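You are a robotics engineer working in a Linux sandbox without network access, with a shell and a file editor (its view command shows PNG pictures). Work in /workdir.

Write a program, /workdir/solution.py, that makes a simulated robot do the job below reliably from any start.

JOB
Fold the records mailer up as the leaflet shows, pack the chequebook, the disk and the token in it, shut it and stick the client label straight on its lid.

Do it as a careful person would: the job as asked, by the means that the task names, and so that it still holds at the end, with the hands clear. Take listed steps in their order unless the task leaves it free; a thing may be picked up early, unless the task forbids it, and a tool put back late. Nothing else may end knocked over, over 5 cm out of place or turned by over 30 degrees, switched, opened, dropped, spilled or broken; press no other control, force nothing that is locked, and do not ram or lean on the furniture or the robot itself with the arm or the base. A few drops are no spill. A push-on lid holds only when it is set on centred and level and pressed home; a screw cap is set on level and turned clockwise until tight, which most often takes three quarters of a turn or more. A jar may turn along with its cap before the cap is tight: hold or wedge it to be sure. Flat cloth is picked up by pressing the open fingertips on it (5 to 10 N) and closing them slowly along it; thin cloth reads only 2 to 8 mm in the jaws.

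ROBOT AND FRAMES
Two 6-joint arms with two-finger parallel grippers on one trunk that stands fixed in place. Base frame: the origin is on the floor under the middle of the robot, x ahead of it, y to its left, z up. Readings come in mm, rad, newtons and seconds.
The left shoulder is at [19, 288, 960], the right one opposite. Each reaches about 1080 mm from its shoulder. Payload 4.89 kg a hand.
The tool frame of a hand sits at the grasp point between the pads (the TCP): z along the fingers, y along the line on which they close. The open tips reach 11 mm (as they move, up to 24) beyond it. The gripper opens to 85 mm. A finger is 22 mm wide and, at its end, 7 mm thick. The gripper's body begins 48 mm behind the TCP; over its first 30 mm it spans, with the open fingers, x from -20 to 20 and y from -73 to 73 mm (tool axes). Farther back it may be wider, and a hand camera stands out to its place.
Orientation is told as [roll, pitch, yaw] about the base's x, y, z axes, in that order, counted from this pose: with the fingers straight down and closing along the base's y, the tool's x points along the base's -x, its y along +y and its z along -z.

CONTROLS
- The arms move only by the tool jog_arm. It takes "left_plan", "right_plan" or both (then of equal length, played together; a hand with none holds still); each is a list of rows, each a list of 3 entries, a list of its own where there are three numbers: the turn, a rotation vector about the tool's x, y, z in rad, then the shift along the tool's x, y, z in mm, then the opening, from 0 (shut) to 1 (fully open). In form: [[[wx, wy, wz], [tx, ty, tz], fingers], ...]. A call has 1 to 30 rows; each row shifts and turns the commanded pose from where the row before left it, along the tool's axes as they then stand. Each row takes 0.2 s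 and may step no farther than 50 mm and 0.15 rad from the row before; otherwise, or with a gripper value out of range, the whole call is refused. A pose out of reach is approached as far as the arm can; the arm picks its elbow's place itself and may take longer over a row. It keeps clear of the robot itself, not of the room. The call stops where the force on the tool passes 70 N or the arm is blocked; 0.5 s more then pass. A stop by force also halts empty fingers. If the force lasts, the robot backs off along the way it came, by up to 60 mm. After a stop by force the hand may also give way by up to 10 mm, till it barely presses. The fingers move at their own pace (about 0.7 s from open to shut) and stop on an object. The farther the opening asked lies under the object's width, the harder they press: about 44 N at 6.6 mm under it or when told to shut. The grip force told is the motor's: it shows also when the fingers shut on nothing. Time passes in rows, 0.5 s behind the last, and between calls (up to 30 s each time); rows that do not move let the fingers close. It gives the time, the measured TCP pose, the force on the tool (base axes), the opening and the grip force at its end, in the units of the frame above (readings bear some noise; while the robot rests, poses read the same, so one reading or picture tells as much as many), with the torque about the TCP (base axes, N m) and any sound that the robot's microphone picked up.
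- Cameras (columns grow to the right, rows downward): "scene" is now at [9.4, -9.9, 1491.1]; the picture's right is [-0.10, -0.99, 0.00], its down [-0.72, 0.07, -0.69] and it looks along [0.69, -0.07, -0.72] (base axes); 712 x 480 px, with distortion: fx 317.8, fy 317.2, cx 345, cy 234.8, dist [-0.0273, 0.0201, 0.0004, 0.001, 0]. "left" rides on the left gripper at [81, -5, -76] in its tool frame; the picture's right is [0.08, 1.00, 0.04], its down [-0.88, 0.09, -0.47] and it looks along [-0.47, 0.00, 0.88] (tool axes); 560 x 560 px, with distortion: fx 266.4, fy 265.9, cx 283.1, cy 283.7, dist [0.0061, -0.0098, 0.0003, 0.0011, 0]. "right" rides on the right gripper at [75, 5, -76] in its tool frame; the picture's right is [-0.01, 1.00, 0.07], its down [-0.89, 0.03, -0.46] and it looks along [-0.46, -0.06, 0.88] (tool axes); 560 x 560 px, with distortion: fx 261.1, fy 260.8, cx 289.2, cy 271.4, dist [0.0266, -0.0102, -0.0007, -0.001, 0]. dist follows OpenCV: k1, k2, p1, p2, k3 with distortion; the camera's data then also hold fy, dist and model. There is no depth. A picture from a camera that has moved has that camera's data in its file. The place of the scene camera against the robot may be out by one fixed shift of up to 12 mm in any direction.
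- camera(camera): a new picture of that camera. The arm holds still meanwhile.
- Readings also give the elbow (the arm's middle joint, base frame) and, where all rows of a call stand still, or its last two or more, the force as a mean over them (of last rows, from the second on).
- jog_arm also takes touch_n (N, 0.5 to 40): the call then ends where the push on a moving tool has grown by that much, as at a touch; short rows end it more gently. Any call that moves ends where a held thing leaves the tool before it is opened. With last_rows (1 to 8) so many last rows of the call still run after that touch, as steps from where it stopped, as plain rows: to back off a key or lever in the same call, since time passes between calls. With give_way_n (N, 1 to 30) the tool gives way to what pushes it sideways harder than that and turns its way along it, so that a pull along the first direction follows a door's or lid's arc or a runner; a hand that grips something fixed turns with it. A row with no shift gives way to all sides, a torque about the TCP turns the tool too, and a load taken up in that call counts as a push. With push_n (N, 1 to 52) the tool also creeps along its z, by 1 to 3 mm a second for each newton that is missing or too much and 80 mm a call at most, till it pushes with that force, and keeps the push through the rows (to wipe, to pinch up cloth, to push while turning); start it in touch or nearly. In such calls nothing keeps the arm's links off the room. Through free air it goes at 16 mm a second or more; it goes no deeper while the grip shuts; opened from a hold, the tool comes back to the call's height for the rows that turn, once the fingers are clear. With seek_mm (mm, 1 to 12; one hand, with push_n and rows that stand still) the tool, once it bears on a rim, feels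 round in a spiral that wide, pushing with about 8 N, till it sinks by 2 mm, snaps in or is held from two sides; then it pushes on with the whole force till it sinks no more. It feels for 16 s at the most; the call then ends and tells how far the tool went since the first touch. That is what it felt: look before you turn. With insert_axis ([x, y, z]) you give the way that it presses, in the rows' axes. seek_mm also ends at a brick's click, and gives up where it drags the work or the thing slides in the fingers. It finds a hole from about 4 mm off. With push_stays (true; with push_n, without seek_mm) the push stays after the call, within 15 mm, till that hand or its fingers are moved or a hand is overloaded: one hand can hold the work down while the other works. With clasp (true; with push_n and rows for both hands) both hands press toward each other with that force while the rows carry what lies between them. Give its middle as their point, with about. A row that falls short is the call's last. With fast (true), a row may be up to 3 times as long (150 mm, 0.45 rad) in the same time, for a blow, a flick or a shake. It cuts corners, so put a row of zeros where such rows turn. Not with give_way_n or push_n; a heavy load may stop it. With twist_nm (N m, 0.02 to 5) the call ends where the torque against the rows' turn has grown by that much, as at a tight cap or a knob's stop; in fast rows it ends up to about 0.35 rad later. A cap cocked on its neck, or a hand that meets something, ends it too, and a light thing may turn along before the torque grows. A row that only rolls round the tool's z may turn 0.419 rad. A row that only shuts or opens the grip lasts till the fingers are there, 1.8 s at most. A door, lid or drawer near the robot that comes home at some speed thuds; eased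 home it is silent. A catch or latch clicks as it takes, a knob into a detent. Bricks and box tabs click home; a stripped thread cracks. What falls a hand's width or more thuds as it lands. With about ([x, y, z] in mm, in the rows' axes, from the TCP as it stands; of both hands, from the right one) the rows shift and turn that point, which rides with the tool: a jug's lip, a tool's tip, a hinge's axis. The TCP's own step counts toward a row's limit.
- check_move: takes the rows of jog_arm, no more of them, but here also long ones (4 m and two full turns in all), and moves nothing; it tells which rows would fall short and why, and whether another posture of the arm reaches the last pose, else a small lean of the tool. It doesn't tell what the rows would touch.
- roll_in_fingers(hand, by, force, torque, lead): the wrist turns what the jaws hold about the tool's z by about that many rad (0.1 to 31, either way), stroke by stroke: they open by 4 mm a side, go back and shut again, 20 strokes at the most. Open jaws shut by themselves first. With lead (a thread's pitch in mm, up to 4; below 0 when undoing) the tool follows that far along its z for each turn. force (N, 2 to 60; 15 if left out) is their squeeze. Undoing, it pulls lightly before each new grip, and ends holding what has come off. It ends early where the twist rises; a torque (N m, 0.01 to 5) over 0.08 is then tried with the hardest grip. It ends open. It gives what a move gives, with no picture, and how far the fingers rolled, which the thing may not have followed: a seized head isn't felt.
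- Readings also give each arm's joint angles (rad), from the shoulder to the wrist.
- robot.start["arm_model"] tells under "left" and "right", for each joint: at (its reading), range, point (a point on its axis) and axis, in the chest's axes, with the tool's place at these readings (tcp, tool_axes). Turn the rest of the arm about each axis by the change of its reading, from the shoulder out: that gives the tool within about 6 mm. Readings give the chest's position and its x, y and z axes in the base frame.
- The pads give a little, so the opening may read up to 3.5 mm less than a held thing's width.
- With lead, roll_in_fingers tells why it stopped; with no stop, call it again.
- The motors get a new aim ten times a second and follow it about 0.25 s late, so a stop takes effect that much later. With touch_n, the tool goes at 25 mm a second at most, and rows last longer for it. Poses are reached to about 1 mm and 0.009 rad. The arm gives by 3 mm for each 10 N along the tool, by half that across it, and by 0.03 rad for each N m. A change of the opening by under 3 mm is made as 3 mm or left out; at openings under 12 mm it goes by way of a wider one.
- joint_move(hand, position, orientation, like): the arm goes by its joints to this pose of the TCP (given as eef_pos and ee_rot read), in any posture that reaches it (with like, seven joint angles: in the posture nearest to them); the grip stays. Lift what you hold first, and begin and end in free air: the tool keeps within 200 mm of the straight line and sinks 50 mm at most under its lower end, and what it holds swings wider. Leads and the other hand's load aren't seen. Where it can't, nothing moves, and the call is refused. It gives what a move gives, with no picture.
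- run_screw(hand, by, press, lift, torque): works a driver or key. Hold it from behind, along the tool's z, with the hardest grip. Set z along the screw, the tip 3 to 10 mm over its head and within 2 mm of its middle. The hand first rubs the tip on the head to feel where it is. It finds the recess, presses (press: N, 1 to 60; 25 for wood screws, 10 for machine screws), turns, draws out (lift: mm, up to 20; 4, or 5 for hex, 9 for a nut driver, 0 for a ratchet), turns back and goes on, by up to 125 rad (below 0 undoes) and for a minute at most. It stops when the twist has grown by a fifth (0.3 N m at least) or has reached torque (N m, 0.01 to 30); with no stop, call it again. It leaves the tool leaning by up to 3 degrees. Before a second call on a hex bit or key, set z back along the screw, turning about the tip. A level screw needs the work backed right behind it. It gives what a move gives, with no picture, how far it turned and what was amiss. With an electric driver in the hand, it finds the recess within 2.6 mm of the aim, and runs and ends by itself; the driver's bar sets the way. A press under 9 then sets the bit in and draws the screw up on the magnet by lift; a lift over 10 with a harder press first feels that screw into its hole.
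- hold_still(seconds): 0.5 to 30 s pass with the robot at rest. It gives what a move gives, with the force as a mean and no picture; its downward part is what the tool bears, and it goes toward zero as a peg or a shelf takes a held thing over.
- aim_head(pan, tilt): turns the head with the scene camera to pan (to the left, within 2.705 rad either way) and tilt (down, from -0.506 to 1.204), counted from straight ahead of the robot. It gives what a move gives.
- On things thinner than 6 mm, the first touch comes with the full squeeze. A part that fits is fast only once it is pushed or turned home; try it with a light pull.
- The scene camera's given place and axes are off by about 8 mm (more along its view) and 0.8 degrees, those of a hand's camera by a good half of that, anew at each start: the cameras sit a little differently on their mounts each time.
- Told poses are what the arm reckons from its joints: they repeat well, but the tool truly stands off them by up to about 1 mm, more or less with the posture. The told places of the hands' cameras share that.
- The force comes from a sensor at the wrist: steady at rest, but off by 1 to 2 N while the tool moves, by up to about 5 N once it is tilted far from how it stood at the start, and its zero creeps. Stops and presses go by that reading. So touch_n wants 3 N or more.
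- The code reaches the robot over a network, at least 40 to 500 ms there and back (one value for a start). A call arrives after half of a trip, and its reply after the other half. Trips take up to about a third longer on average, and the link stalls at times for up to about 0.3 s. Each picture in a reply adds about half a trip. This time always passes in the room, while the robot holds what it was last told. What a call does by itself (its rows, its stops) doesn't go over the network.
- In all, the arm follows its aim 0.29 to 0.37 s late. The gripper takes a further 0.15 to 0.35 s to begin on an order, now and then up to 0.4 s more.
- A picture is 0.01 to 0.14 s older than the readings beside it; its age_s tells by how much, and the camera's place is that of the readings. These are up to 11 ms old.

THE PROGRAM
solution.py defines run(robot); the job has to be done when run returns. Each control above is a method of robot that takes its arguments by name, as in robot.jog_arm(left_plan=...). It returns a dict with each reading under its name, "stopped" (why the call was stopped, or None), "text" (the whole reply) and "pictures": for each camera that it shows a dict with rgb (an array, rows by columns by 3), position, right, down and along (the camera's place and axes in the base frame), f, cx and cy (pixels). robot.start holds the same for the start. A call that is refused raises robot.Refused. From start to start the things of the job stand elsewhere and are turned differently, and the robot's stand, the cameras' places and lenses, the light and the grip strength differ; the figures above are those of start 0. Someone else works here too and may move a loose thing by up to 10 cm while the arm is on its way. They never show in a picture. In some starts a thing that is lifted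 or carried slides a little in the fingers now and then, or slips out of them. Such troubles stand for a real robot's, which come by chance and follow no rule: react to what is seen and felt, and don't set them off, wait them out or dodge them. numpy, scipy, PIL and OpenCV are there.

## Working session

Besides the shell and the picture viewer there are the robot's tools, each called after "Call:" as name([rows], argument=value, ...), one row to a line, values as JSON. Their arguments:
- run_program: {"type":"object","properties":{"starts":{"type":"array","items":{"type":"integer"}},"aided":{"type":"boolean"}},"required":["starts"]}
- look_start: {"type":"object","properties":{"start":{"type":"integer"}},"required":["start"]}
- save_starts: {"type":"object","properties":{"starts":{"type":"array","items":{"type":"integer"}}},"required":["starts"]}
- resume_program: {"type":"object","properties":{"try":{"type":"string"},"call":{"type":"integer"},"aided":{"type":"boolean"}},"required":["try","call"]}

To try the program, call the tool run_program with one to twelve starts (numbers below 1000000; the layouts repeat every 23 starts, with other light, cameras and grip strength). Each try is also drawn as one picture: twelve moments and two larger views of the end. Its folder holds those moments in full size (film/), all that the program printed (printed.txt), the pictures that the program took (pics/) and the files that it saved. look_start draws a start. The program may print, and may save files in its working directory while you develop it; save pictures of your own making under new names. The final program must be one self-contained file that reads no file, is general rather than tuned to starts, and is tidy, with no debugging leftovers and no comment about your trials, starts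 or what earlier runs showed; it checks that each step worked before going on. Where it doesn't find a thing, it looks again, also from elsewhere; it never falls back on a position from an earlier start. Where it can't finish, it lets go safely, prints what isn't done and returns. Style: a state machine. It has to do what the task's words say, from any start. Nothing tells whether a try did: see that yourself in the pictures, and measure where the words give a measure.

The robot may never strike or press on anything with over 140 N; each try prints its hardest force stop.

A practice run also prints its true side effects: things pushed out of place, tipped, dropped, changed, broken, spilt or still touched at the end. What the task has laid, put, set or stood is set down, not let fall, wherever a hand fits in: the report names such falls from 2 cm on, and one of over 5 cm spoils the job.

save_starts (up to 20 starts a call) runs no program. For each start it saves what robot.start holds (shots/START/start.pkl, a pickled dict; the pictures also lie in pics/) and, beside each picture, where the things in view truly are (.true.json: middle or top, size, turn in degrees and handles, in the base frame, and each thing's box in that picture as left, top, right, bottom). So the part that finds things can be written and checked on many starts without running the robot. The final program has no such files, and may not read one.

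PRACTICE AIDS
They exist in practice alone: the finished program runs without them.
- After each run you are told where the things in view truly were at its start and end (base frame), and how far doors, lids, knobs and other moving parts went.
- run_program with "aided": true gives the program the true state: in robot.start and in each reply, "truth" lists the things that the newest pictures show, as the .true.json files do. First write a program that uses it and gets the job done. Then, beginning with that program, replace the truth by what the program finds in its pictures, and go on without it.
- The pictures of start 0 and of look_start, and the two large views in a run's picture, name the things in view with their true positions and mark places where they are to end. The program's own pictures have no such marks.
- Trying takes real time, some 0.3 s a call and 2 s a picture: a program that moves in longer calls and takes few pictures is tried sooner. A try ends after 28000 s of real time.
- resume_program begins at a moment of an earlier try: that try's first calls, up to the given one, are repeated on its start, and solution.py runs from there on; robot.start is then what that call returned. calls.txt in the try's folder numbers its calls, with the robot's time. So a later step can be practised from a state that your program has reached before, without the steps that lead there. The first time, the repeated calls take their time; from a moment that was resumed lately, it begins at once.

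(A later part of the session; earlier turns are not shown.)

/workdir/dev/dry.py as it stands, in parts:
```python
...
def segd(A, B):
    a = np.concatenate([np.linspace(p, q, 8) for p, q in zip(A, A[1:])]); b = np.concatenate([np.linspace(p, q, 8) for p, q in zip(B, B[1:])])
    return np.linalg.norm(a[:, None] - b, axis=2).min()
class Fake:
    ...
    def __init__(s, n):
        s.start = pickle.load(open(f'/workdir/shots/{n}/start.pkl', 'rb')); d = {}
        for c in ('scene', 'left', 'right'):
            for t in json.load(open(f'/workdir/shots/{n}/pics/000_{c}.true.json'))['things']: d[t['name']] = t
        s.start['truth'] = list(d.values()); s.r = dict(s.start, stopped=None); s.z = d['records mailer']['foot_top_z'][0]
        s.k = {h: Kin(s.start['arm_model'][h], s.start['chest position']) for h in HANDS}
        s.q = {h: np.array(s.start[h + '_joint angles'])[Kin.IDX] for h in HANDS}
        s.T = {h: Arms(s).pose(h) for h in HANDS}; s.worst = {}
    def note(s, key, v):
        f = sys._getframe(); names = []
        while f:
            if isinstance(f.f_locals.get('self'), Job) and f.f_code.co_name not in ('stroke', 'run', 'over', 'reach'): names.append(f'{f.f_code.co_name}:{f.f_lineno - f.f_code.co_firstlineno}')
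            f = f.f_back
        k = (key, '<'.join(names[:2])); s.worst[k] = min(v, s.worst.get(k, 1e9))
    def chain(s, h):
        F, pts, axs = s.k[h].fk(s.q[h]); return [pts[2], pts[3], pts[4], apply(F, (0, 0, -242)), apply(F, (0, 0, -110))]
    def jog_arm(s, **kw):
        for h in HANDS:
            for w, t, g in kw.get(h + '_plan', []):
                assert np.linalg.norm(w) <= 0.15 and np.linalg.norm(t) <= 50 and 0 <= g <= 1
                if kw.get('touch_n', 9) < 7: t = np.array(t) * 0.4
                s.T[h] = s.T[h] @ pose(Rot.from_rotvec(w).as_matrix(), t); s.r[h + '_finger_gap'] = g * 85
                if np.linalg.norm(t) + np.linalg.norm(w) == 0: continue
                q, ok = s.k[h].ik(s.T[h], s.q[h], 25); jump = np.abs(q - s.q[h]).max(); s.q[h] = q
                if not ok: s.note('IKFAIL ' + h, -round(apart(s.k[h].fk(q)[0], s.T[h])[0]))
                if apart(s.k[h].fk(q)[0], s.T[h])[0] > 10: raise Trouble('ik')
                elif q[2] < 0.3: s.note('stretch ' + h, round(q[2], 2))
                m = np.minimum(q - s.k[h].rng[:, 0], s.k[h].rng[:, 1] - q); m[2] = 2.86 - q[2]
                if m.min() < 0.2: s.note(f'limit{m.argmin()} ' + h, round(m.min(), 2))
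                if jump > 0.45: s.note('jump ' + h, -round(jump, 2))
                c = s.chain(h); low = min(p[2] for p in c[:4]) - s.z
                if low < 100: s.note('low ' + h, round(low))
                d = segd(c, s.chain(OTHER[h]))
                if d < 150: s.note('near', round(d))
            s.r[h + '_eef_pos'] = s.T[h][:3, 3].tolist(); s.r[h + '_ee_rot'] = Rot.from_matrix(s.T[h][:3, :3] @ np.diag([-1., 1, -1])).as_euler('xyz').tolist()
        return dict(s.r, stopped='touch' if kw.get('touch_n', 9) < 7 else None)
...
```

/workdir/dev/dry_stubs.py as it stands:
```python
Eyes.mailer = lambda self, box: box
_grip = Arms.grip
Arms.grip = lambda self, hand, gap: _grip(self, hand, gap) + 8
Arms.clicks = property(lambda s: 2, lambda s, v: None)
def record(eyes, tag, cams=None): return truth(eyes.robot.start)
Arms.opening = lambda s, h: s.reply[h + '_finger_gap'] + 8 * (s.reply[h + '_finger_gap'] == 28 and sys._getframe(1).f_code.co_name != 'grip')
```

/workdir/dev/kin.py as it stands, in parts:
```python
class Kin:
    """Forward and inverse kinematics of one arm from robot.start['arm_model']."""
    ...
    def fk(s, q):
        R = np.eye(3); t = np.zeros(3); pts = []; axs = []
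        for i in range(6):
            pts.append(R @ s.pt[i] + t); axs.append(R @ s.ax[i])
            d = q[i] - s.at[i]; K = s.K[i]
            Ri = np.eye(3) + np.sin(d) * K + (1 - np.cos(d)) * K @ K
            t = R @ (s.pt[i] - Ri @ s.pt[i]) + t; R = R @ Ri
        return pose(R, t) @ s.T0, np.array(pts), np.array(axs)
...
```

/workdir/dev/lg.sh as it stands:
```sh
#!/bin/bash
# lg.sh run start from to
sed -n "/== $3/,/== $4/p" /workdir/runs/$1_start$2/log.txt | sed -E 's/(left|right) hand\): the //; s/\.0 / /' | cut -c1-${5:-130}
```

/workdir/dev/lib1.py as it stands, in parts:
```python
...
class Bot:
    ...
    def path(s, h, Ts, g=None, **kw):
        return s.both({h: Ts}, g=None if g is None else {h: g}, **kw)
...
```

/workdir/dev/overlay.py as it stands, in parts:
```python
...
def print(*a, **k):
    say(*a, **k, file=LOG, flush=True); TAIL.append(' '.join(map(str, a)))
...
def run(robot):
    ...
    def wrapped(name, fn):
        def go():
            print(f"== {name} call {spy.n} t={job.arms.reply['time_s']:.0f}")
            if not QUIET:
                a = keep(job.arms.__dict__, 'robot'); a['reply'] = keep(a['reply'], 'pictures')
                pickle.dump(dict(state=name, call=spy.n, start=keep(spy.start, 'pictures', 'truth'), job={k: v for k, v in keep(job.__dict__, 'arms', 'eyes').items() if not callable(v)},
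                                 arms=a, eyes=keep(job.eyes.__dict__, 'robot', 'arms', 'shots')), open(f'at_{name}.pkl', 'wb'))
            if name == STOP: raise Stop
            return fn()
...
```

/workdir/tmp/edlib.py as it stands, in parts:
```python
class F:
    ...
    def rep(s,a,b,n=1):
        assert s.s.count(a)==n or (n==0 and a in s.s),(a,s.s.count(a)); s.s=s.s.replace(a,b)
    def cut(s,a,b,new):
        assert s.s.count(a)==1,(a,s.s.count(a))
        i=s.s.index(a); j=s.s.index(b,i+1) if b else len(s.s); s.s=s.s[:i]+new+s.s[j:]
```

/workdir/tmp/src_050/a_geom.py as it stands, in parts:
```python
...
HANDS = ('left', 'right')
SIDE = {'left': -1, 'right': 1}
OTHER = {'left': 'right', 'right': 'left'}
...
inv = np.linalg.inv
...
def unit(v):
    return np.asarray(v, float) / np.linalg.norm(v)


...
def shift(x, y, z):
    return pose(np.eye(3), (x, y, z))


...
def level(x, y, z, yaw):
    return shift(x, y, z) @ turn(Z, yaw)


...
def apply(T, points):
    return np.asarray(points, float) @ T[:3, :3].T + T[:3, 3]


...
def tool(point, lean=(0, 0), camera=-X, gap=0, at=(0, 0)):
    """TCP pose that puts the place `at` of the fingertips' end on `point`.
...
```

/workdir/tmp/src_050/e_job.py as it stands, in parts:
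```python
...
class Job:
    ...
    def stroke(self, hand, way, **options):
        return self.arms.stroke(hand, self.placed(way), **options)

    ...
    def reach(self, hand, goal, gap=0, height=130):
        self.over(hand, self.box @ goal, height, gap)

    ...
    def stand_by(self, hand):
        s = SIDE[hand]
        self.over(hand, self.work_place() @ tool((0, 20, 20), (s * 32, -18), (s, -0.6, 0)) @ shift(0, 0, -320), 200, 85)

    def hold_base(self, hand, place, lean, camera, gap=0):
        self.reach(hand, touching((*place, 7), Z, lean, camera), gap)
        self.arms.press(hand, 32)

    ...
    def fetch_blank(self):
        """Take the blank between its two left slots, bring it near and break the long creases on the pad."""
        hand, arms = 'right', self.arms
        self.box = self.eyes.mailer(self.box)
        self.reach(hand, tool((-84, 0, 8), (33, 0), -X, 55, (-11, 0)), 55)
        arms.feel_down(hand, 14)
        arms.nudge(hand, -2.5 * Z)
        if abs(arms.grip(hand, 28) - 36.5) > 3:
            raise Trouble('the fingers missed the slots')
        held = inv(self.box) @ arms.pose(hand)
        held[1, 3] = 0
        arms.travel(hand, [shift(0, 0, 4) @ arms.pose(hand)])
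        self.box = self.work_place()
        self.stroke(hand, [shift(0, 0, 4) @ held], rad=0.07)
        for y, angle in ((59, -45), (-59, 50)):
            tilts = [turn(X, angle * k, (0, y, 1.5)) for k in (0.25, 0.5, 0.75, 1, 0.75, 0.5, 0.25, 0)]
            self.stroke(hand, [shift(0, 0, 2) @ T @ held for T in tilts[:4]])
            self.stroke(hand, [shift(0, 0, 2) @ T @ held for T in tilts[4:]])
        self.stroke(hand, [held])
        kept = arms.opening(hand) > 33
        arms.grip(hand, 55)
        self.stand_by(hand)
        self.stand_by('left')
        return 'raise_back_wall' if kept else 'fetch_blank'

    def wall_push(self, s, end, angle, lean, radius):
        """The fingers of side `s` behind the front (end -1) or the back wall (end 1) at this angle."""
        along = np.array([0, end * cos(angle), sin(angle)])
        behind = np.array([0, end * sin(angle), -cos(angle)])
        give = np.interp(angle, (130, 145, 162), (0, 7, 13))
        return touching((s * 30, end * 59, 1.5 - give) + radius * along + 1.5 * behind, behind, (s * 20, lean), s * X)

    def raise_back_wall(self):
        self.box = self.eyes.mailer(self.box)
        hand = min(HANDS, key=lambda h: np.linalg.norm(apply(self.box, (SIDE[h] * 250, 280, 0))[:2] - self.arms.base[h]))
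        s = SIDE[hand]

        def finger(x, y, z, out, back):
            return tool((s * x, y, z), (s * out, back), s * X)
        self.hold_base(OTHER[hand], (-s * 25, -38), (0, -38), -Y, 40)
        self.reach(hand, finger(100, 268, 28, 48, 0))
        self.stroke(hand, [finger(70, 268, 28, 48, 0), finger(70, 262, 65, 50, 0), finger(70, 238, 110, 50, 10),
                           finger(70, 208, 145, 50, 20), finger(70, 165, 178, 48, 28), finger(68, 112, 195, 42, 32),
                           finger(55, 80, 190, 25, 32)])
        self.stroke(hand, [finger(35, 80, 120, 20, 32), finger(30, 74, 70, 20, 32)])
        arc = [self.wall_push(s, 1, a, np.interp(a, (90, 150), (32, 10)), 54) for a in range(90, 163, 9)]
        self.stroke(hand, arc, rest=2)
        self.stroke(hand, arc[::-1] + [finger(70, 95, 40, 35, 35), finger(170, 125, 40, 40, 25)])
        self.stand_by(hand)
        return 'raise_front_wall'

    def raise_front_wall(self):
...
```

```bash
cd /workdir && python3 - <<'E'
s=open('dev/dry.py').read()
s=s.replace("""                d = segd(c, s.chain(OTHER[h]))""","""                lf = s.leaflet(h)
                if lf < 35: s.note('leaflet ' + h, round(lf))
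                d = segd(c, s.chain(OTHER[h]))""")
s=s.replace("""    def jog_arm(s, **kw):""","""    def leaflet(s, h):
        F, pts, axs = s.k[h].fk(s.q[h]); w3 = apply(F, (0, 0, -242))
        w2 = pts[4] + axs[4] * ((pts[3] - pts[4]) @ axs[4]); w1 = pts[3]
        caps = [(pts[2], w1), (w1 + unit(w1 - w2) * 20, w2), (w2 + unit(w2 - w3) * 20, w3), (apply(F, (0, 0, -262)), apply(F, (0, 0, -90))), (apply(F, (60, 0, -85)), apply(F, (0, 0, -85)))]
        P = apply(inv(s.pad), np.concatenate([np.linspace(a, b, 12) for a, b in caps]))
        u = unit([0, 145, 280]); Q = P - (0, 275, 0); t = np.clip(Q @ u, 0, 315)
        return np.linalg.norm(Q - t[:, None] * u - np.clip(Q[:, :1], -220, 200) * X, axis=1).min() - 42
    def jog_arm(s, **kw):""")
s=s.replace("""        s.k = {h: Kin(""","""        L = d['client label']; s.pad = level(*L['centre'][:2], s.z, L['yaw']) @ shift(-246, -43, 0)
        s.k = {h: Kin(""")
open('dev/dry.py','w').write(s)
E
time X=x_rec.py python3 dev/dry.py | grep -v "^near press_tabs"
```

```text
leaflet left raise_back_wall:8 9 starts; worst -41@0 -41@2 -41@3
leaflet left raise_back_wall:9 9 starts; worst -41@0 -41@2 -41@3
stretch left raise_back_wall:12 3 starts; worst 0.22@6 0.25@3 0.3@0
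low left press_tabs_home:14<lock_right_wall:3 6 starts; worst 98@7 98@22 99@13
limit2 right clear_space:7 1 starts; worst 0.19@7
limit2 right set_down:1<sd:2 1 starts; worst 0.18@7
leaflet left raise_back_wall:15 2 starts; worst -40@22 -34@7
leaflet left stand_by:2<raise_back_wall:16 2 starts; worst -3@7 -3@22
leaflet left fold_ears:10<fold_left_ears:1 2 starts; worst 25@7 25@22
leaflet left fold_ears:11<fold_left_ears:1 2 starts; worst 25@7 25@22
stretch right pack:6 1 starts; worst 0.27@14
real	0m25.029s
user	0m45.474s
sys	0m0.108s
```

```bash
cd /workdir && for s in 1 2 5 10; do dev/lg.sh 050 $s raise_back_wall raise_front_wall 200; done; dev/lg.sh 048 3 raise_back_wall raise_front_wall 200; ls runs/050_start2/rec*
```

```text
== raise_back_wall call 97 t=155
101 hold_base:1 L -24,-39,15 F2,0,-1 g40.3 
105 hold_base:2 L -24,-39,11 F-4,-4,32 g40.9 
106 hold_base:2 L -24,-39,11 F3,1,32 g40.9 M(-1,1,0 y0 t0) 
107 raise_bac:8 R 102,258,119 F-1,-1,-1 g0 M(-1,0,0 y0 t0) (held thing left the tool;
108 raise_bac:8 R 100,268,28 F0,-1,-1 g0 
109 raise_bac:9 R 57,81,189 F1,-1,-1 g0 B=80 Lid=9 Tk=1 
110 raise_bac:12 R 31,74,69 F2,0,-1 g0 B=84 Lid=7 
111 raise_bac:14 R 30,15,23 F-1,4,29 g0 B=160 Lid=-39 LBe=-70 RBe=-70 
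112 raise_bac:15 R 170,125,39 F0,-2,-2 g0 B=81 RBe=-36 
113 stand_by:2 R 171,-68,293 F0,1,0 g85.1 Lid=-15 LBe=-36 
== raise_front_wall call 113 t=188
== raise_back_wall call 76 t=135
80 hold_base:1 R 25,-39,15 F1,-2,-1 g40.3 
84 hold_base:2 R 25,-39,10 F3,-5,31 g41.2 
85 hold_base:2 R 25,-39,10 F1,-2,32 g41.2 
86 raise_bac:8 L -100,269,28 F-1,1,1 g0 
87 raise_bac:9 L -56,81,190 F-1,1,0 g0 B=79 Lid=10 Tk=2 
88 raise_bac:12 L -30,74,70 F-1,1,1 g0 B=84 Lid=8 
89 raise_bac:14 L -30,17,28 F0,10,33 g0 B=153 Lid=-29 LBe=-45 RBe=-45 
90 raise_bac:15 L -169,126,39 F0,0,0 g0 B=80 LBe=-34 
91 stand_by:2 L -171,-68,293 F-1,1,0 g85.2 Lid=-14 RBe=-34 
== raise_front_wall call 91 t=170
== raise_back_wall call 75 t=116
79 hold_base:1 L -26,-39,15 F0,1,1 g40.7 M(0,0,0 y0 t0) 
83 hold_base:2 L -24,-38,9 F-3,-3,32 g42.1 
84 hold_base:2 L -25,-38,10 F0,3,31 g40.3 
85 raise_bac:8 R 100,267,27 F-1,-1,0 g0 
86 raise_bac:9 R 55,80,189 F-1,-1,-1 g0 B=80 Lid=10 Tk=1 
87 raise_bac:12 R 30,73,69 F-1,-1,0 g0 M(0,-1,0 y0 t0) B=85 Lid=7 
88 raise_bac:14 R 30,15,24 F-4,7,31 g0 B=160 Lid=-40 LBe=-69 RBe=-69 
89 raise_bac:15 R 170,125,38 F-1,-2,-1 g0 B=81 RBe=-36 
90 stand_by:2 R 171,-68,293 F0,0,0 g85 Lid=-15 LBe=-36 
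== raise_front_wall call 90 t=149
== raise_back_wall call 76 t=118
80 hold_base:1 L -25,-39,15 F-2,1,-1 g40.4 
84 hold_base:2 L -24,-39,10 F-8,0,32 g41.6 
85 hold_base:2 L -25,-39,9 F-4,-2,33 g41.2 
86 raise_bac:8 R 99,269,29 F-1,1,-1 g0 
87 raise_bac:9 R 55,80,190 F1,1,1 g0 B=80 Lid=10 Tk=2 
88 raise_bac:12 R 30,74,70 F0,0,1 g0 B=84 Lid=8 
89 raise_bac:14 R 29,15,22 F-4,8,25 g0 B=161 Lid=-41 LBe=-76 RBe=-76 
90 raise_bac:15 R 169,126,40 F-1,0,0 g0 B=81 RBe=-38 
91 stand_by:2 R 169,-68,292 F-1,1,-1 g84.8 Lid=-16 LBe=-38 
== raise_front_wall call 91 t=151
== raise_back_wall call 78 t=116
82 hold_base:1 R 25,-39,15 F1,1,0 g40.3 M(0,0,0 y0 t0) 
86 hold_base:2 R 25,-38,9 F2,0,33 g41.2 M(0,1,0 y0 t0) 
87 raise_bac:8 L -102,268,28 F-2,1,4 g0 
88 raise_bac:9 L -56,80,190 F-2,2,2 g0 B=80 Lid=10 Tk=2 
89 raise_bac:12 L -30,75,70 F-2,2,1 g0 B=85 Lid=7 
90 raise_bac:14 L -30,15,23 F-1,10,25 g0 B=161 Lid=-41 Tk=-1 LBe=-76 RBe=-76 
91 raise_bac:15 L -171,126,40 F-2,1,2 g0 B=81 LBe=-37 
92 stand_by:2 L -170,-67,293 F-1,0,3 g85.2 Lid=-15 RBe=-37 
== raise_front_wall call 92 t=145
runs/050_start2/rec_003.pkl
runs/050_start2/rec_005.pkl
runs/050_start2/rec_007.pkl
runs/050_start2/rec_010.pkl
runs/050_start2/rec_012.pkl
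runs/050_start2/rec_016.pkl
runs/050_start2/rec_020.pkl
runs/050_start2/rec_024.pkl
runs/050_start2/rec_032.pkl
runs/050_start2/rec_036.pkl
runs/050_start2/rec_044.pkl
runs/050_start2/rec_048.pkl
runs/050_start2/rec_057.pkl
runs/050_start2/rec_061.pkl
runs/050_start2/rec_079.pkl
runs/050_start2/rec_083.pkl
runs/050_start2/rec_094.pkl
runs/050_start2/rec_099.pkl
runs/050_start2/rec_110.pkl
runs/050_start2/rec_114.pkl
runs/050_start2/rec_120.pkl
runs/050_start2/rec_126.pkl
runs/050_start2/rec_136.pkl
runs/050_start2/rec_140.pkl
runs/050_start2/rec_146.pkl
runs/050_start2/rec_152.pkl
runs/050_start2/rec_158.pkl
runs/050_start2/rec_181.pkl
runs/050_start2/rec_214.pkl
runs/050_start2/rec_239.pkl
runs/050_start2/rec_243.pkl
runs/050_start2/rec_249.pkl
runs/050_start2/rec_258.pkl
runs/050_start2/rec_262.pkl
runs/050_start2/rec_268.pkl
runs/050_start2/rec_277.pkl
runs/050_start2/rec_281.pkl
runs/050_start2/rec_286.pkl
runs/050_start2/rec_297.pkl
runs/050_start2/rec_301.pkl
runs/050_start2/rec_307.pkl
runs/050_start2/rec_313.pkl
runs/050_start2/rec_317.pkl
runs/050_start2/rec_323.pkl
runs/050_start2/rec_329.pkl
runs/050_start2/rec_333.pkl
runs/050_start2/rec_339.pkl
runs/050_start2/rec_346.pkl
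runs/050_start2/rec_350.pkl
runs/050_start2/rec_361.pkl
runs/050_start2/rec_368.pkl
runs/050_start2/rec_372.pkl
runs/050_start2/rec_379.pkl
runs/050_start2/rec_406.pkl
```

```bash
cd /workdir && cat > dev/recs.py <<'E'
import pickle, glob, cv2, numpy as np
def rec(path):
    d = pickle.load(open(path, 'rb'))
    for p in d['pics'].values(): p['rgb'] = cv2.imdecode(p.pop('png'), 1)
    return d
def recs(run): return sorted(glob.glob(f'/workdir/runs/{run}/rec_*.pkl'))
def show(ims, cols=3, path='/workdir/tmp/v.png', scale=1):
    h = max(i.shape[0] for i in ims); w = max(i.shape[1] for i in ims)
    ims = [cv2.copyMakeBorder(i if i.ndim == 3 else np.dstack([i] * 3), 0, h - i.shape[0], 0, w - i.shape[1], 0) for i in ims]
    ims += [ims[0] * 0] * (-len(ims) % cols)
    im = np.vstack([np.hstack(ims[i:i + cols]) for i in range(0, len(ims), cols)])
    cv2.imwrite(path, cv2.resize(im, None, fx=scale, fy=scale, interpolation=cv2.INTER_AREA)[:, :, ::-1])
E
cat > tmp/t.py <<'E'
import sys; sys.path.insert(0,'dev')
from recs import *
a=rec('runs/050_start2/rec_079.pkl')['pics']['scene']['rgb']; b=rec('runs/050_start2/rec_094.pkl')['pics']['scene']['rgb']
L=[f for f in recs('048_start3') if int(f[-7:-4]) in (81,95)]
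c,d=[rec(f)['pics']['scene']['rgb'] for f in L]
show([x[60:380,100:520] for x in (a,b,cv2.absdiff(a,b),c,d,cv2.absdiff(c,d))])
E
python3 tmp/t.py
```

```text
(no output)
```

View /workdir/tmp/v.png

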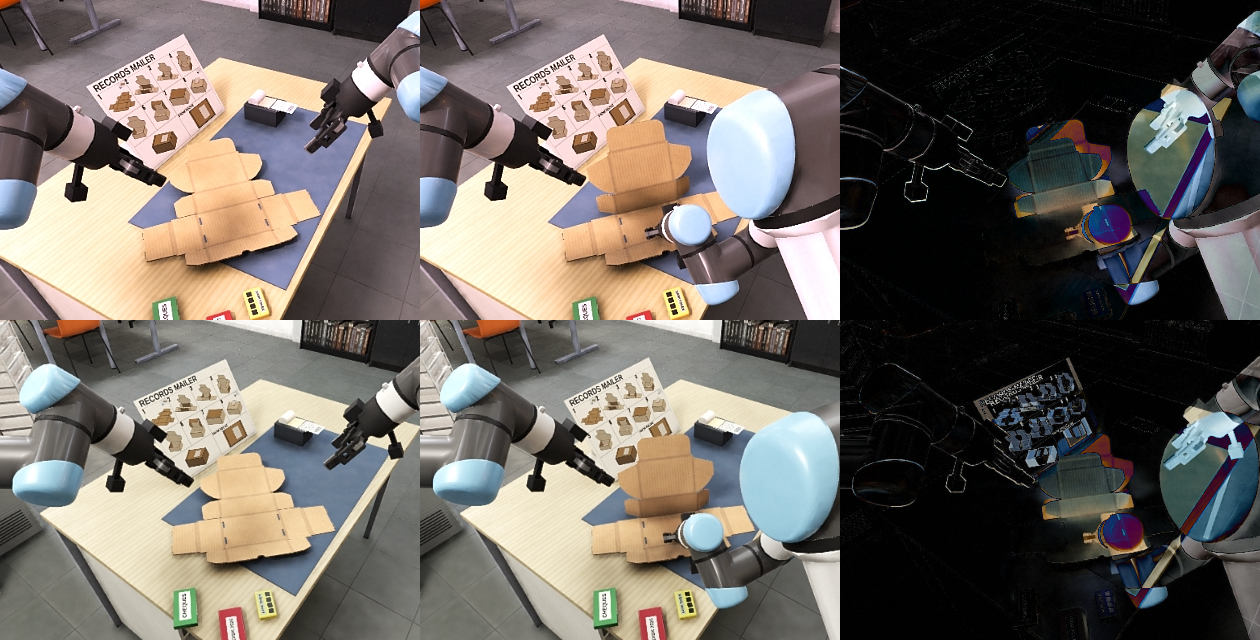

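```bash
cd /workdir && cat tmp/edlib.py; cat > tmp/ed.py <<'E'
from edlib import F
with F('src/e_job.py') as f:
    f.cut("        hand = min(HANDS, key=lambda h: np.linalg.norm(apply(self.box, (SIDE[h] * 250", "        return 'raise_front_wall'", '''
        def finger(x, y, z, out, back):
            return tool((x, y, z), (out, back), X)
        self.hold_base('left', (-25, -38), (0, -38), -Y, 40)
        self.reach('right', finger(100, 266, 28, 48, -14))
        self.stroke('right', [finger(70, 266, 28, 48, -14), finger(70, 260, 65, 50, -14), finger(70, 238, 110, 50, -6),
                              finger(70, 208, 145, 50, 4), finger(70, 165, 178, 48, 16), finger(68, 112, 195, 42, 28),
                              finger(55, 80, 190, 25, 32)])
        self.stroke('right', [finger(35, 80, 120, 20, 32), finger(30, 74, 70, 20, 32)])
        arc = [self.wall_push(1, 1, a, np.interp(a, (90, 150), (32, 10)), 54) for a in range(90, 163, 9)]
        self.stroke('right', arc, rest=2)
        self.stroke('right', arc[::-1] + [finger(70, 95, 40, 35, 35), finger(170, 125, 40, 40, 25)])
        self.stand_by('right')
''')
E
PYTHONPATH=tmp python3 tmp/ed.py; sed -n '/def raise_back_wall/,/def raise_front/p' src/e_job.py; sed -i 's/elif q\[2\] < 0.3:/elif q[2] < 0.5:/' dev/dry.py;  X=x_rec.py python3 dev/dry.py | grep -v "^near press_tabs"
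```

```text
class F:
    def __init__(s,p): s.p='/workdir/'+p; s.s=open(s.p).read()
    def __enter__(s): return s
    def __exit__(s,e,*a):
        if e is None: open(s.p,'w').write(s.s)
    def rep(s,a,b,n=1):
        assert s.s.count(a)==n or (n==0 and a in s.s),(a,s.s.count(a)); s.s=s.s.replace(a,b)
    def cut(s,a,b,new):
        assert s.s.count(a)==1,(a,s.s.count(a))
        i=s.s.index(a); j=s.s.index(b,i+1) if b else len(s.s); s.s=s.s[:i]+new+s.s[j:]
    def raise_back_wall(self):
        self.box = self.eyes.mailer(self.box)

        def finger(x, y, z, out, back):
            return tool((x, y, z), (out, back), X)
        self.hold_base('left', (-25, -38), (0, -38), -Y, 40)
        self.reach('right', finger(100, 266, 28, 48, -14))
        self.stroke('right', [finger(70, 266, 28, 48, -14), finger(70, 260, 65, 50, -14), finger(70, 238, 110, 50, -6),
                              finger(70, 208, 145, 50, 4), finger(70, 165, 178, 48, 16), finger(68, 112, 195, 42, 28),
                              finger(55, 80, 190, 25, 32)])
        self.stroke('right', [finger(35, 80, 120, 20, 32), finger(30, 74, 70, 20, 32)])
        arc = [self.wall_push(1, 1, a, np.interp(a, (90, 150), (32, 10)), 54) for a in range(90, 163, 9)]
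        self.stroke('right', arc, rest=2)
        self.stroke('right', arc[::-1] + [finger(70, 95, 40, 35, 35), finger(170, 125, 40, 40, 25)])
        self.stand_by('right')
        return 'raise_front_wall'

    def raise_front_wall(self):

stretch left fold_wing:10<fold_wings:4 2 starts; worst 0.42@1 0.42@16
stretch left fold_wing:11<fold_wings:4 2 starts; worst 0.44@1 0.45@16
stretch left fold_wing:17<fold_wings:4 2 starts; worst 0.42@1 0.42@16
low left press_tabs_home:14<lock_right_wall:3 6 starts; worst 98@7 98@22 99@13
limit2 right clear_space:7 1 starts; worst 0.19@7
limit2 right set_down:1<sd:2 1 starts; worst 0.18@7
leaflet left fold_ears:10<fold_left_ears:1 2 starts; worst 25@7 25@22
leaflet left fold_ears:11<fold_left_ears:1 2 starts; worst 25@7 25@22
stretch right raise_back_wall:10 1 starts; worst 0.49@12
stretch right pick:3<clear_space:6 1 starts; worst 0.34@14
stretch right pick:7<clear_space:6 1 starts; worst 0.42@14
```

```bash
cd /workdir && dev/lg.sh 050 5 fold_right_ears zzz 125 | grep -E "==|M\(" | head -120
```

```text
== fold_right_ears call 105 t=178
115 fold_ears:6 L -36,-63,30 F1,0,1 g2.9 M(0,-2,0 y0 t0) F=85 
121 fold_ears:11 R 49,49,23 F3,-6,4 g0 M(-1,-1,1 y1 t1) B=79 RFe=-39 RBe=172 
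122 fold_ears:12 R 164,7,30 F-1,-1,0 g0 M(0,-3,1 y0 t0) RFe=-37 RBe=90 
123 fold_ears:10 R 166,-122,25 F0,-1,-1 g0 M(-1,-3,0 y0 t0) LBe=-33 
127 fold_ears:11 R 49,-51,36 F0,-1,0 g0 M(-1,-2,0 y0 t0) RFe=169 
128 fold_ears:12 R 165,-8,30 F0,-2,-1 g0 M(-1,-3,0 y0 t0) RFe=88 
129 stand_by:2 R 169,-67,292 F0,-1,0 g85.3 M(-1,-2,0 y0 t0) LBe=-29 
130 fold_righ:3 L -35,-61,30 F-3,-2,8 g2.9 M(0,-1,0 y0 t0) F=85 LBe=-27 
== fold_left_ears call 131 t=217
141 fold_ears:6 R 35,-62,30 F0,-1,0 g2.9 M(-1,-2,0 y0 t0) F=85 
142 fold_ears:7 R 34,-64,29 F-3,-2,10 g2.9 M(-1,-1,0 y0 t0) F=80 
147 fold_ears:11 L -50,51,20 F0,-1,1 g0 M(0,-1,0 y0 t0) B=64 LBe=169 
148 fold_ears:12 L -166,8,29 F2,1,0 g0 M(-1,-2,0 y0 t0) LBe=88 
153 fold_ears:11 L -48,-51,37 F2,2,0 g0 M(0,-2,0 y0 t0) LFe=171 
154 fold_ears:12 L -164,-8,31 F2,0,0 g0 M(-1,-2,0 y0 t0) LFe=89 
== square_walls call 154 t=248
160 square_wa:13 L -91,45,36 F-1,2,0 g3.2 M(0,-1,0 y0 t0) LBe=83 
161 square_wa:14 R 35,-60,30 F-1,-6,10 g2.9 M(0,-2,0 y0 t0) F=90 
166 square_wa:18 L -90,36,32 F-1,1,2 g3.2 M(1,-2,0 y0 t0) B=77 
167 square_wa:18 L -90,35,31 F0,1,1 g3.2 M(0,-2,0 y0 t0) B=80 
172 square_wa:18 L -91,28,28 F-2,3,11 g3.2 M(0,-2,2 y0 t2) 
173 square_wa:22 L -91,30,25 F-1,0,6 g3.2 M(0,-2,0 y0 t0) 
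== roll_right_wall call 173 t=274
174 roll_over:4 L -95,30,25 F2,1,2 g3.2 M(-1,-2,12 y0 t7) RFe=87 LO=7 
175 roll_over:6 R 254,1,6 F0,-1,0 g0 M(-1,-2,11 y0 t7) 
178 roll_over:8 L -91,30,25 F-2,-1,4 g3.2 M(0,-1,0 y0 t0) LO=1 RO=11 RT=5.7 RI=5 
184 roll_over:21 R 85,0,24 F-2,0,2 g13.3 M(-1,-2,0 y0 t0) RT=64.9 RI=110.9 
== lock_right_wall call 185 t=301
186 lock_righ:1 L -91,31,26 F0,0,1 g3.2 M(0,-2,0 y0 t0) RT=64.3 
191 press_tab:12 R 88,0,24 F2,1,0 g9.4 M(0,-3,0 y0 t0) RI=114.8 
202 press_tab:22 L 87,-45,91 F2,1,0 g0 M(0,-2,0 y0 t0) F=87 
== roll_left_wall call 203 t=330
204 roll_over:4 R 91,-0,25 F-1,1,2 g9.7 M(1,-2,12 y0 t8) 
207 roll_over:8 R 87,-0,25 F1,-1,9 g9.7 M(0,-2,1 y0 t1) LT=5.3 LI=4.7 
211 roll_over:13 L -112,0,104 F0,1,0 g79.6 M(0,0,1 y0 t1) LFe=90 LO=90 LT=8.6 LI=7.4 
212 roll_over:14 L -63,0,50 F2,2,2 g79.9 M(0,0,0 y0 t0) LBe=90 LT=77.1 LI=12.5 
213 roll_over:21 L -82,0,29 F5,1,6 g22.7 M(0,0,1 y0 t1) LT=97.7 LI=64.5 
214 roll_over:21 L -82,1,28 F2,-1,6 g22.3 M(0,1,1 y0 t0) LT=95.5 LI=67.5 
215 free_tabs:8 L -84,1,29 F-10,-2,3 g15.8 M(0,1,0 y0 t0) LT=76.2 LI=95.2 
216 free_tabs:9 L -85,1,28 F0,2,7 g15.5 M(1,1,0 y0 t0) LT=74.5 LI=97.5 
== lock_left_wall call 216 t=360
222 press_tab:12 L -87,1,28 F0,1,7 g9.4 M(1,0,0 y0 t0) LT=72.9 LI=107.3 
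223 press_tab:14 R -87,-45,77 F-2,1,34 g0 M(0,0,0 y0 t0) 
== fold_wings call 230 t=385
241 fold_wing:13 L -168,97,128 F2,0,0 g0 M(1,-1,0 y0 t0) 
245 fold_wing:14 L -39,57,140 F1,0,1 g0 M(2,-1,0 y0 t0) LW=161 
246 fold_wing:15 L -155,42,144 F2,1,0 g0 M(1,-1,0 y0 t0) LW=84 
254 fold_wing:10 L -99,102,221 F2,1,0 g60.5 M(0,0,0 y0 t0) 
259 fold_wing:12 L -55,87,168 F2,1,0 g2.9 M(-1,-1,0 y0 t0) 
264 fold_wing:14 R 40,58,140 F1,-2,0 g0 M(-1,0,0 y0 t0) RW=163 
265 fold_wing:15 R 156,41,145 F-1,-1,-1 g0 M(-1,-1,0 y0 t0) RW=85 
== fold_tuck_flap call 272 t=440
273 hold_wall:3 L -87,-15,82 F1,1,1 g0 M(0,0,0 y0 t0) 
284 fold_tuck:10 R 17,113,150 F2,4,6 g2.9 M(0,0,0 y-1 t0) Lid=-52 Tk=129 
285 fold_tuck:11 R 16,81,204 F1,2,2 g2.9 M(0,-1,0 y-1 t0) B=91 Lid=-28 Tk=71 
286 fold_tuck:12 R 16,79,205 F0,2,1 g40 M(0,0,0 y-1 t0) Lid=-25 Tk=67 
== pack call 287 t=464
288 stand_cle:3 L -87,-15,84 F1,0,0 g0 M(0,-1,0 y-1 t0) 
== shut_lid call 337 t=524
357 shut_lid:22 R 0,-42,72 F0,1,3 g0 M(0,0,0 y-1 t0) Lid=89 Tk=90 LI=85.8 
== fetch_label call 360 t=569
== stick_label call 370 t=584
375 stick_lab:7 R 19,-25,78 F-1,3,4 g0.4 M(0,0,0 y0 t0) Lid=91 Tk=89 LT=94 
== press_label call 381 t=607
382 press_lab:2 R 19,30,80 F-1,0,0 g29.9 M(1,18,0 y8 t0) 
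```

```bash
cd /workdir && for s in 5 1 2 10; do dev/lg.sh 050 $s stick_label zzz 125 | head -14; done; sed -n '375,383p' runs/050_start5/calls.txt | cut -c1-200
```

```text
== stick_label call 370 t=584
371 stick_lab:5 R 19,-15,132 F-1,3,2 g0.4 
375 stick_lab:7 R 19,-25,78 F-1,3,4 g0.4 M(0,0,0 y0 t0) Lid=91 Tk=89 LT=94 
376 stick_lab:8 L 19,22,88 F1,1,0 g0 
377 stick_lab:9 L 18,23,78 F1,-1,8 g0 
378 stick_lab:10 R 19,-23,84 F-1,4,2 g14 
379 stick_lab:11 R 19,-56,85 F-1,4,2 g14 LT=93.6 
380 stand_by:2 L 18,23,96 F1,0,0 g0 
381 stand_by:2 L -170,-66,291 F2,0,0 g85 
== press_label call 381 t=607
382 press_lab:2 R 19,30,80 F-1,0,0 g29.9 M(1,18,0 y8 t0) 
383 press_lab:3 R 19,30,72 F-1,0,2 g29.9 force on the tool changed
384 press_lab:4 R 19,30,72 F0,-1,7 g29.9 
385 press_lab:2 R 20,10,77 F0,1,0 g29.9 
== stick_label call 398 t=618
399 stick_lab:5 R 20,-16,133 F-2,1,1 g0.4 
403 stick_lab:7 R 20,-25,79 F-1,4,3 g0.4 
404 stick_lab:8 L 19,22,87 F-1,-1,-1 g0 M(0,-1,0 y0 t0) 
405 stick_lab:9 L 19,22,78 F-1,-2,8 g0 Lid=91 Tk=88 
406 stick_lab:10 R 19,-22,85 F-1,2,0 g14 
407 stick_lab:11 R 19,-56,84 F-2,1,1 g14 
408 stand_by:2 L 19,21,95 F0,-1,-2 g0 
409 stand_by:2 L -171,-71,294 F1,0,-1 g85.1 
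== press_label call 409 t=641
410 press_lab:2 R 19,30,80 F-1,-1,0 g30.1 M(1,13,0 y6 t0) 
411 press_lab:3 R 19,30,72 F1,-1,2 g30.1 force on the tool changed
412 press_lab:4 R 19,30,71 F1,-1,6 g30.1 
413 press_lab:2 R 20,10,77 F-1,0,0 g30.1 
== stick_label call 375 t=670
376 stick_lab:5 R 19,-15,132 F2,-3,-1 g0.3 
380 stick_lab:7 R 20,-25,79 F3,-1,2 g0.3 M(0,-1,0 y0 t0) 
381 stick_lab:8 L 18,22,87 F-1,1,1 g0 
382 stick_lab:9 L 18,22,77 F-2,-1,8 g0 Lid=91 Tk=88 LT=94.3 
383 stick_lab:10 R 19,-22,85 F2,-3,-1 g13.9 
384 stick_lab:11 R 19,-55,86 F2,-3,-1 g13.9 
385 stand_by:2 L 19,22,97 F-1,1,0 g0 
386 stand_by:2 L -171,-69,292 F-1,1,0 g84.9 
== press_label call 386 t=695
387 press_lab:2 R 19,30,80 F0,-1,0 g30.1 M(-1,17,0 y8 t0) 
388 press_lab:3 R 19,30,72 F0,-1,1 g30.1 force on the tool changed
389 press_lab:4 R 19,30,72 F1,-2,6 g30.1 
390 press_lab:2 R 19,10,77 F0,-1,0 g30.1 
== stick_label call 369 t=584
370 stick_lab:5 R 18,-14,131 F-4,2,-1 g0.4 
371 stick_lab:5 R 19,-15,133 F-4,3,-2 g0.4 
375 stick_lab:7 R 18,-25,78 F-4,2,-1 g0.4 M(0,0,0 y0 t0) LT=94.1 
376 stick_lab:8 L 19,23,88 F-1,1,-1 g0 M(0,-1,0 y0 t0) 
377 stick_lab:9 L 19,23,78 F-2,-2,7 g0 
378 stick_lab:10 R 19,-22,85 F-4,2,-2 g14 M(1,-1,0 y0 t0) LT=93.6 
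379 stick_lab:11 R 19,-56,86 F-4,3,-1 g14 
380 stand_by:2 L 19,23,95 F-1,1,-1 g0 
381 stand_by:2 L -173,-71,293 F-2,1,-2 g85.2 
== press_label call 381 t=608
382 press_lab:2 R 20,29,80 F0,0,0 g30 M(-4,36,0 y14 t0) 
383 press_lab:3 R 20,29,71 F0,0,1 g30 force on the tool changed
384 press_lab:4 R 20,29,71 F0,-2,6 g30 
375 593.0 s jog_arm
376 595.8 s jog_arm
377 598.3 s jog_arm
378 599.7 s jog_arm
379 602.9 s jog_arm
380 604.1 s jog_arm
381 606.7 s jog_arm
382 610.7 s jog_arm
383 612.4 s jog_arm
```

```bash
cd /workdir && cat > tmp/ed.py <<'E'
from edlib import F
with F('src/e_job.py') as f:
    f.rep("""        self.stand_by('left')
        return 'press_label'""","""        self.stand_by('left')
        self.stand_by('right')
        return 'press_label'""")
E
PYTHONPATH=tmp python3 tmp/ed.py; cat > tmp/t.py <<'E'
import sys; sys.path.insert(0,'dev')
from recs import *
for f in recs('050_start5'):
    d=pickle.load(open(f,'rb')); print(d['n'],d['tag'],d['where'][-1][:14],len(d['pics']),end=' | ')
ims=[]
for f in recs('050_start5'):
    d=rec(f)
    if d['tag']=='mailer' and d['where'][-1] in('fold_right_ears','fold_left_ears','roll_right_wall'): ims+=[d['pics'][c]['rgb'][:480,:560] if c!='scene' else d['pics'][c]['rgb'][:,80:640] for c in ('left','right','scene')]
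show(ims,3,scale=0.9)
E
python3 tmp/t.py
```

```text
3 survey _survey 1 | 5 survey _survey 1 | 7 survey _survey 1 | 10 survey _survey 1 | 12 survey _survey 1 | 16 survey _survey 3 | 20 chequebook clear_space 3 | 24 chequebook clear_space 3 | 32 disk clear_space 3 | 36 disk clear_space 3 | 44 token clear_space 3 | 48 token clear_space 3 | 57 mailer fetch_blank 3 | 61 near fetch_blank 3 | 78 mailer raise_back_wal 3 | 82 near raise_back_wal 3 | 93 mailer raise_front_wa 3 | 97 near raise_front_wa 3 | 110 mailer fold_right_ear 3 | 114 near fold_right_ear 3 | 120 near fold_right_ear 3 | 126 near fold_right_ear 3 | 136 mailer fold_left_ears 3 | 140 near fold_left_ears 3 | 146 near fold_left_ears 3 | 152 near fold_left_ears 3 | 158 near square_walls 3 | 181 mailer roll_right_wal 3 | 210 mailer roll_left_wall 3 | 234 mailer fold_wings 3 | 238 near fold_wings 3 | 244 near fold_wings 3 | 253 mailer fold_wings 3 | 257 near fold_wings 3 | 263 near fold_wings 3 | 272 mailer fold_wings 3 | 276 near fold_tuck_flap 3 | 281 near fold_tuck_flap 3 | 292 chequebook pack 3 | 296 chequebook pack 3 | 302 near pack 3 | 308 disk pack 3 | 312 disk pack 3 | 318 near pack 3 | 324 token pack 3 | 328 token pack 3 | 334 near pack 3 | 341 near shut_lid 3 | 345 near shut_lid 3 | 356 near shut_lid 3 | 363 label fetch_label 3 | 367 label fetch_label 3 | 374 mailer stick_label 3 | 401 mailer press_label 3 | 
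```

View /workdir/tmp/v.png

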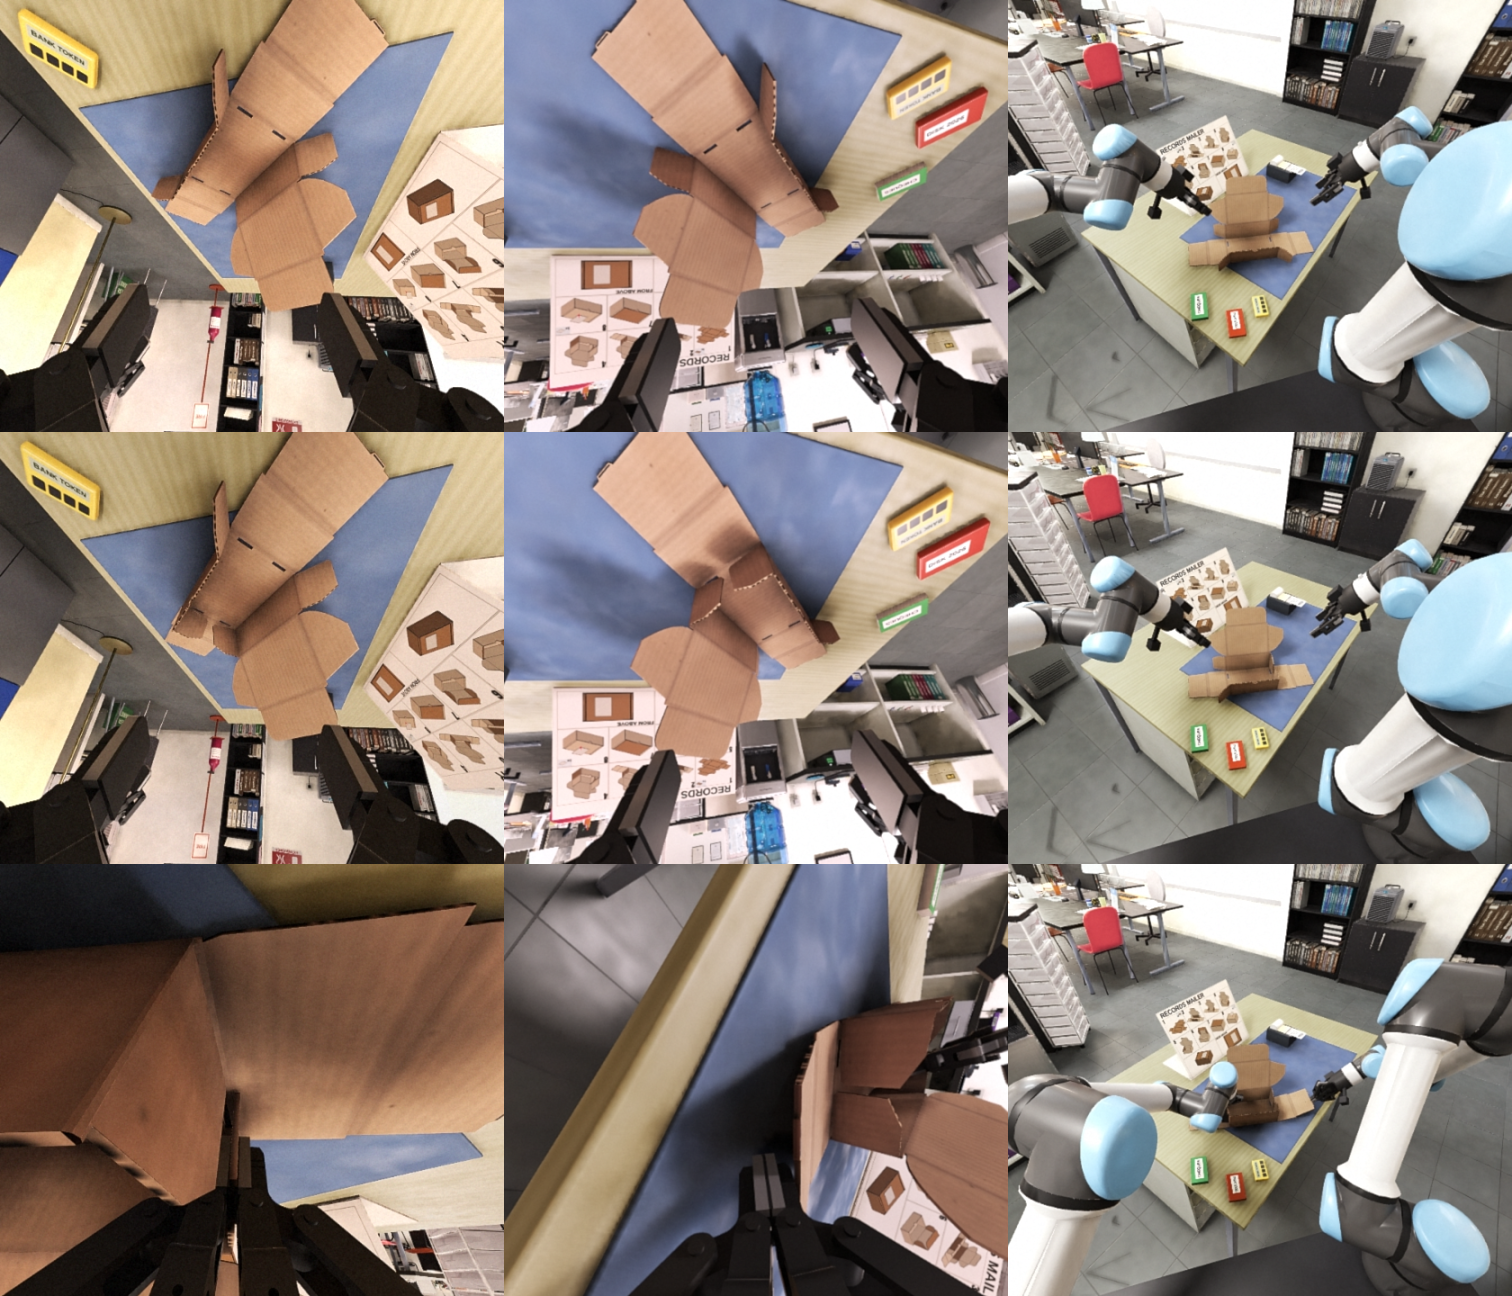

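Call:
save_starts(starts=[23,24,25,26,27,28,29,30,31,32,33,34,35,36,37,38,39,40,41,42])

```text
shots/23: start.pkl, pics/000_scene.true.json, pics/000_right.true.json, pics/000_left.true.json
shots/24: start.pkl, pics/000_scene.true.json, pics/000_right.true.json, pics/000_left.true.json
shots/25: start.pkl, pics/000_scene.true.json, pics/000_right.true.json, pics/000_left.true.json
shots/26: start.pkl, pics/000_scene.true.json, pics/000_right.true.json, pics/000_left.true.json
shots/27: start.pkl, pics/000_scene.true.json, pics/000_right.true.json, pics/000_left.true.json
shots/28: start.pkl, pics/000_scene.true.json, pics/000_right.true.json, pics/000_left.true.json
shots/29: start.pkl, pics/000_scene.true.json, pics/000_right.true.json, pics/000_left.true.json
shots/30: start.pkl, pics/000_scene.true.json, pics/000_right.true.json, pics/000_left.true.json
shots/31: start.pkl, pics/000_scene.true.json, pics/000_right.true.json, pics/000_left.true.json
shots/32: start.pkl, pics/000_scene.true.json, pics/000_right.true.json, pics/000_left.true.json
shots/33: start.pkl, pics/000_scene.true.json, pics/000_right.true.json, pics/000_left.true.json
shots/34: start.pkl, pics/000_scene.true.json, pics/000_right.true.json, pics/000_left.true.json
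shots/35: start.pkl, pics/000_scene.true.json, pics/000_right.true.json, pics/000_left.true.json
shots/36: start.pkl, pics/000_scene.true.json, pics/000_right.true.json, pics/000_left.true.json
shots/37: start.pkl, pics/000_scene.true.json, pics/000_right.true.json, pics/000_left.true.json
shots/38: start.pkl, pics/000_scene.true.json, pics/000_right.true.json, pics/000_left.true.json
shots/39: start.pkl, pics/000_scene.true.json, pics/000_right.true.json, pics/000_left.true.json
shots/40: start.pkl, pics/000_scene.true.json, pics/000_right.true.json, pics/000_left.true.json
shots/41: start.pkl, pics/000_scene.true.json, pics/000_right.true.json, pics/000_left.true.json
shots/42: start.pkl, pics/000_scene.true.json, pics/000_right.true.json, pics/000_left.true.json
```

Call:
save_starts(starts=[43,44,45,46,47,48,49,50,51,52,53,54,55,56,57,58,59,60,61,62])

```text
shots/43: start.pkl, pics/000_scene.true.json, pics/000_right.true.json, pics/000_left.true.json
shots/44: start.pkl, pics/000_scene.true.json, pics/000_right.true.json, pics/000_left.true.json
shots/45: start.pkl, pics/000_scene.true.json, pics/000_right.true.json, pics/000_left.true.json
shots/46: start.pkl, pics/000_scene.true.json, pics/000_right.true.json, pics/000_left.true.json
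shots/47: start.pkl, pics/000_scene.true.json, pics/000_right.true.json, pics/000_left.true.json
shots/48: start.pkl, pics/000_scene.true.json, pics/000_right.true.json, pics/000_left.true.json
shots/49: start.pkl, pics/000_scene.true.json, pics/000_right.true.json, pics/000_left.true.json
shots/50: start.pkl, pics/000_scene.true.json, pics/000_right.true.json, pics/000_left.true.json
shots/51: start.pkl, pics/000_scene.true.json, pics/000_right.true.json, pics/000_left.true.json
shots/52: start.pkl, pics/000_scene.true.json, pics/000_right.true.json, pics/000_left.true.json
shots/53: start.pkl, pics/000_scene.true.json, pics/000_right.true.json, pics/000_left.true.json
shots/54: start.pkl, pics/000_scene.true.json, pics/000_right.true.json, pics/000_left.true.json
shots/55: start.pkl, pics/000_scene.true.json, pics/000_right.true.json, pics/000_left.true.json
shots/56: start.pkl, pics/000_scene.true.json, pics/000_right.true.json, pics/000_left.true.json
shots/57: start.pkl, pics/000_scene.true.json, pics/000_right.true.json, pics/000_left.true.json
shots/58: start.pkl, pics/000_scene.true.json, pics/000_right.true.json, pics/000_left.true.json
shots/59: start.pkl, pics/000_scene.true.json, pics/000_right.true.json, pics/000_left.true.json
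shots/60: start.pkl, pics/000_scene.true.json, pics/000_right.true.json, pics/000_left.true.json
shots/61: start.pkl, pics/000_scene.true.json, pics/000_right.true.json, pics/000_left.true.json
shots/62: start.pkl, pics/000_scene.true.json, pics/000_right.true.json, pics/000_left.true.json
```

```bash
cd /workdir && cat > tmp/t.py <<'E'
import sys,json; sys.path.insert(0,'dev')
from recs import *
ims=[]
for s in range(23,63):
    a=pickle.load(open(f'shots/{s}/start.pkl','rb'))['pictures']['scene']['rgb'][70:400,130:590].copy(); cv2.putText(a,str(s),(5,25),0,1,(255,0,0),2); ims.append(a)
show(ims,7,scale=0.48)
E
python3 tmp/t.py
```

```text
(no output)
```

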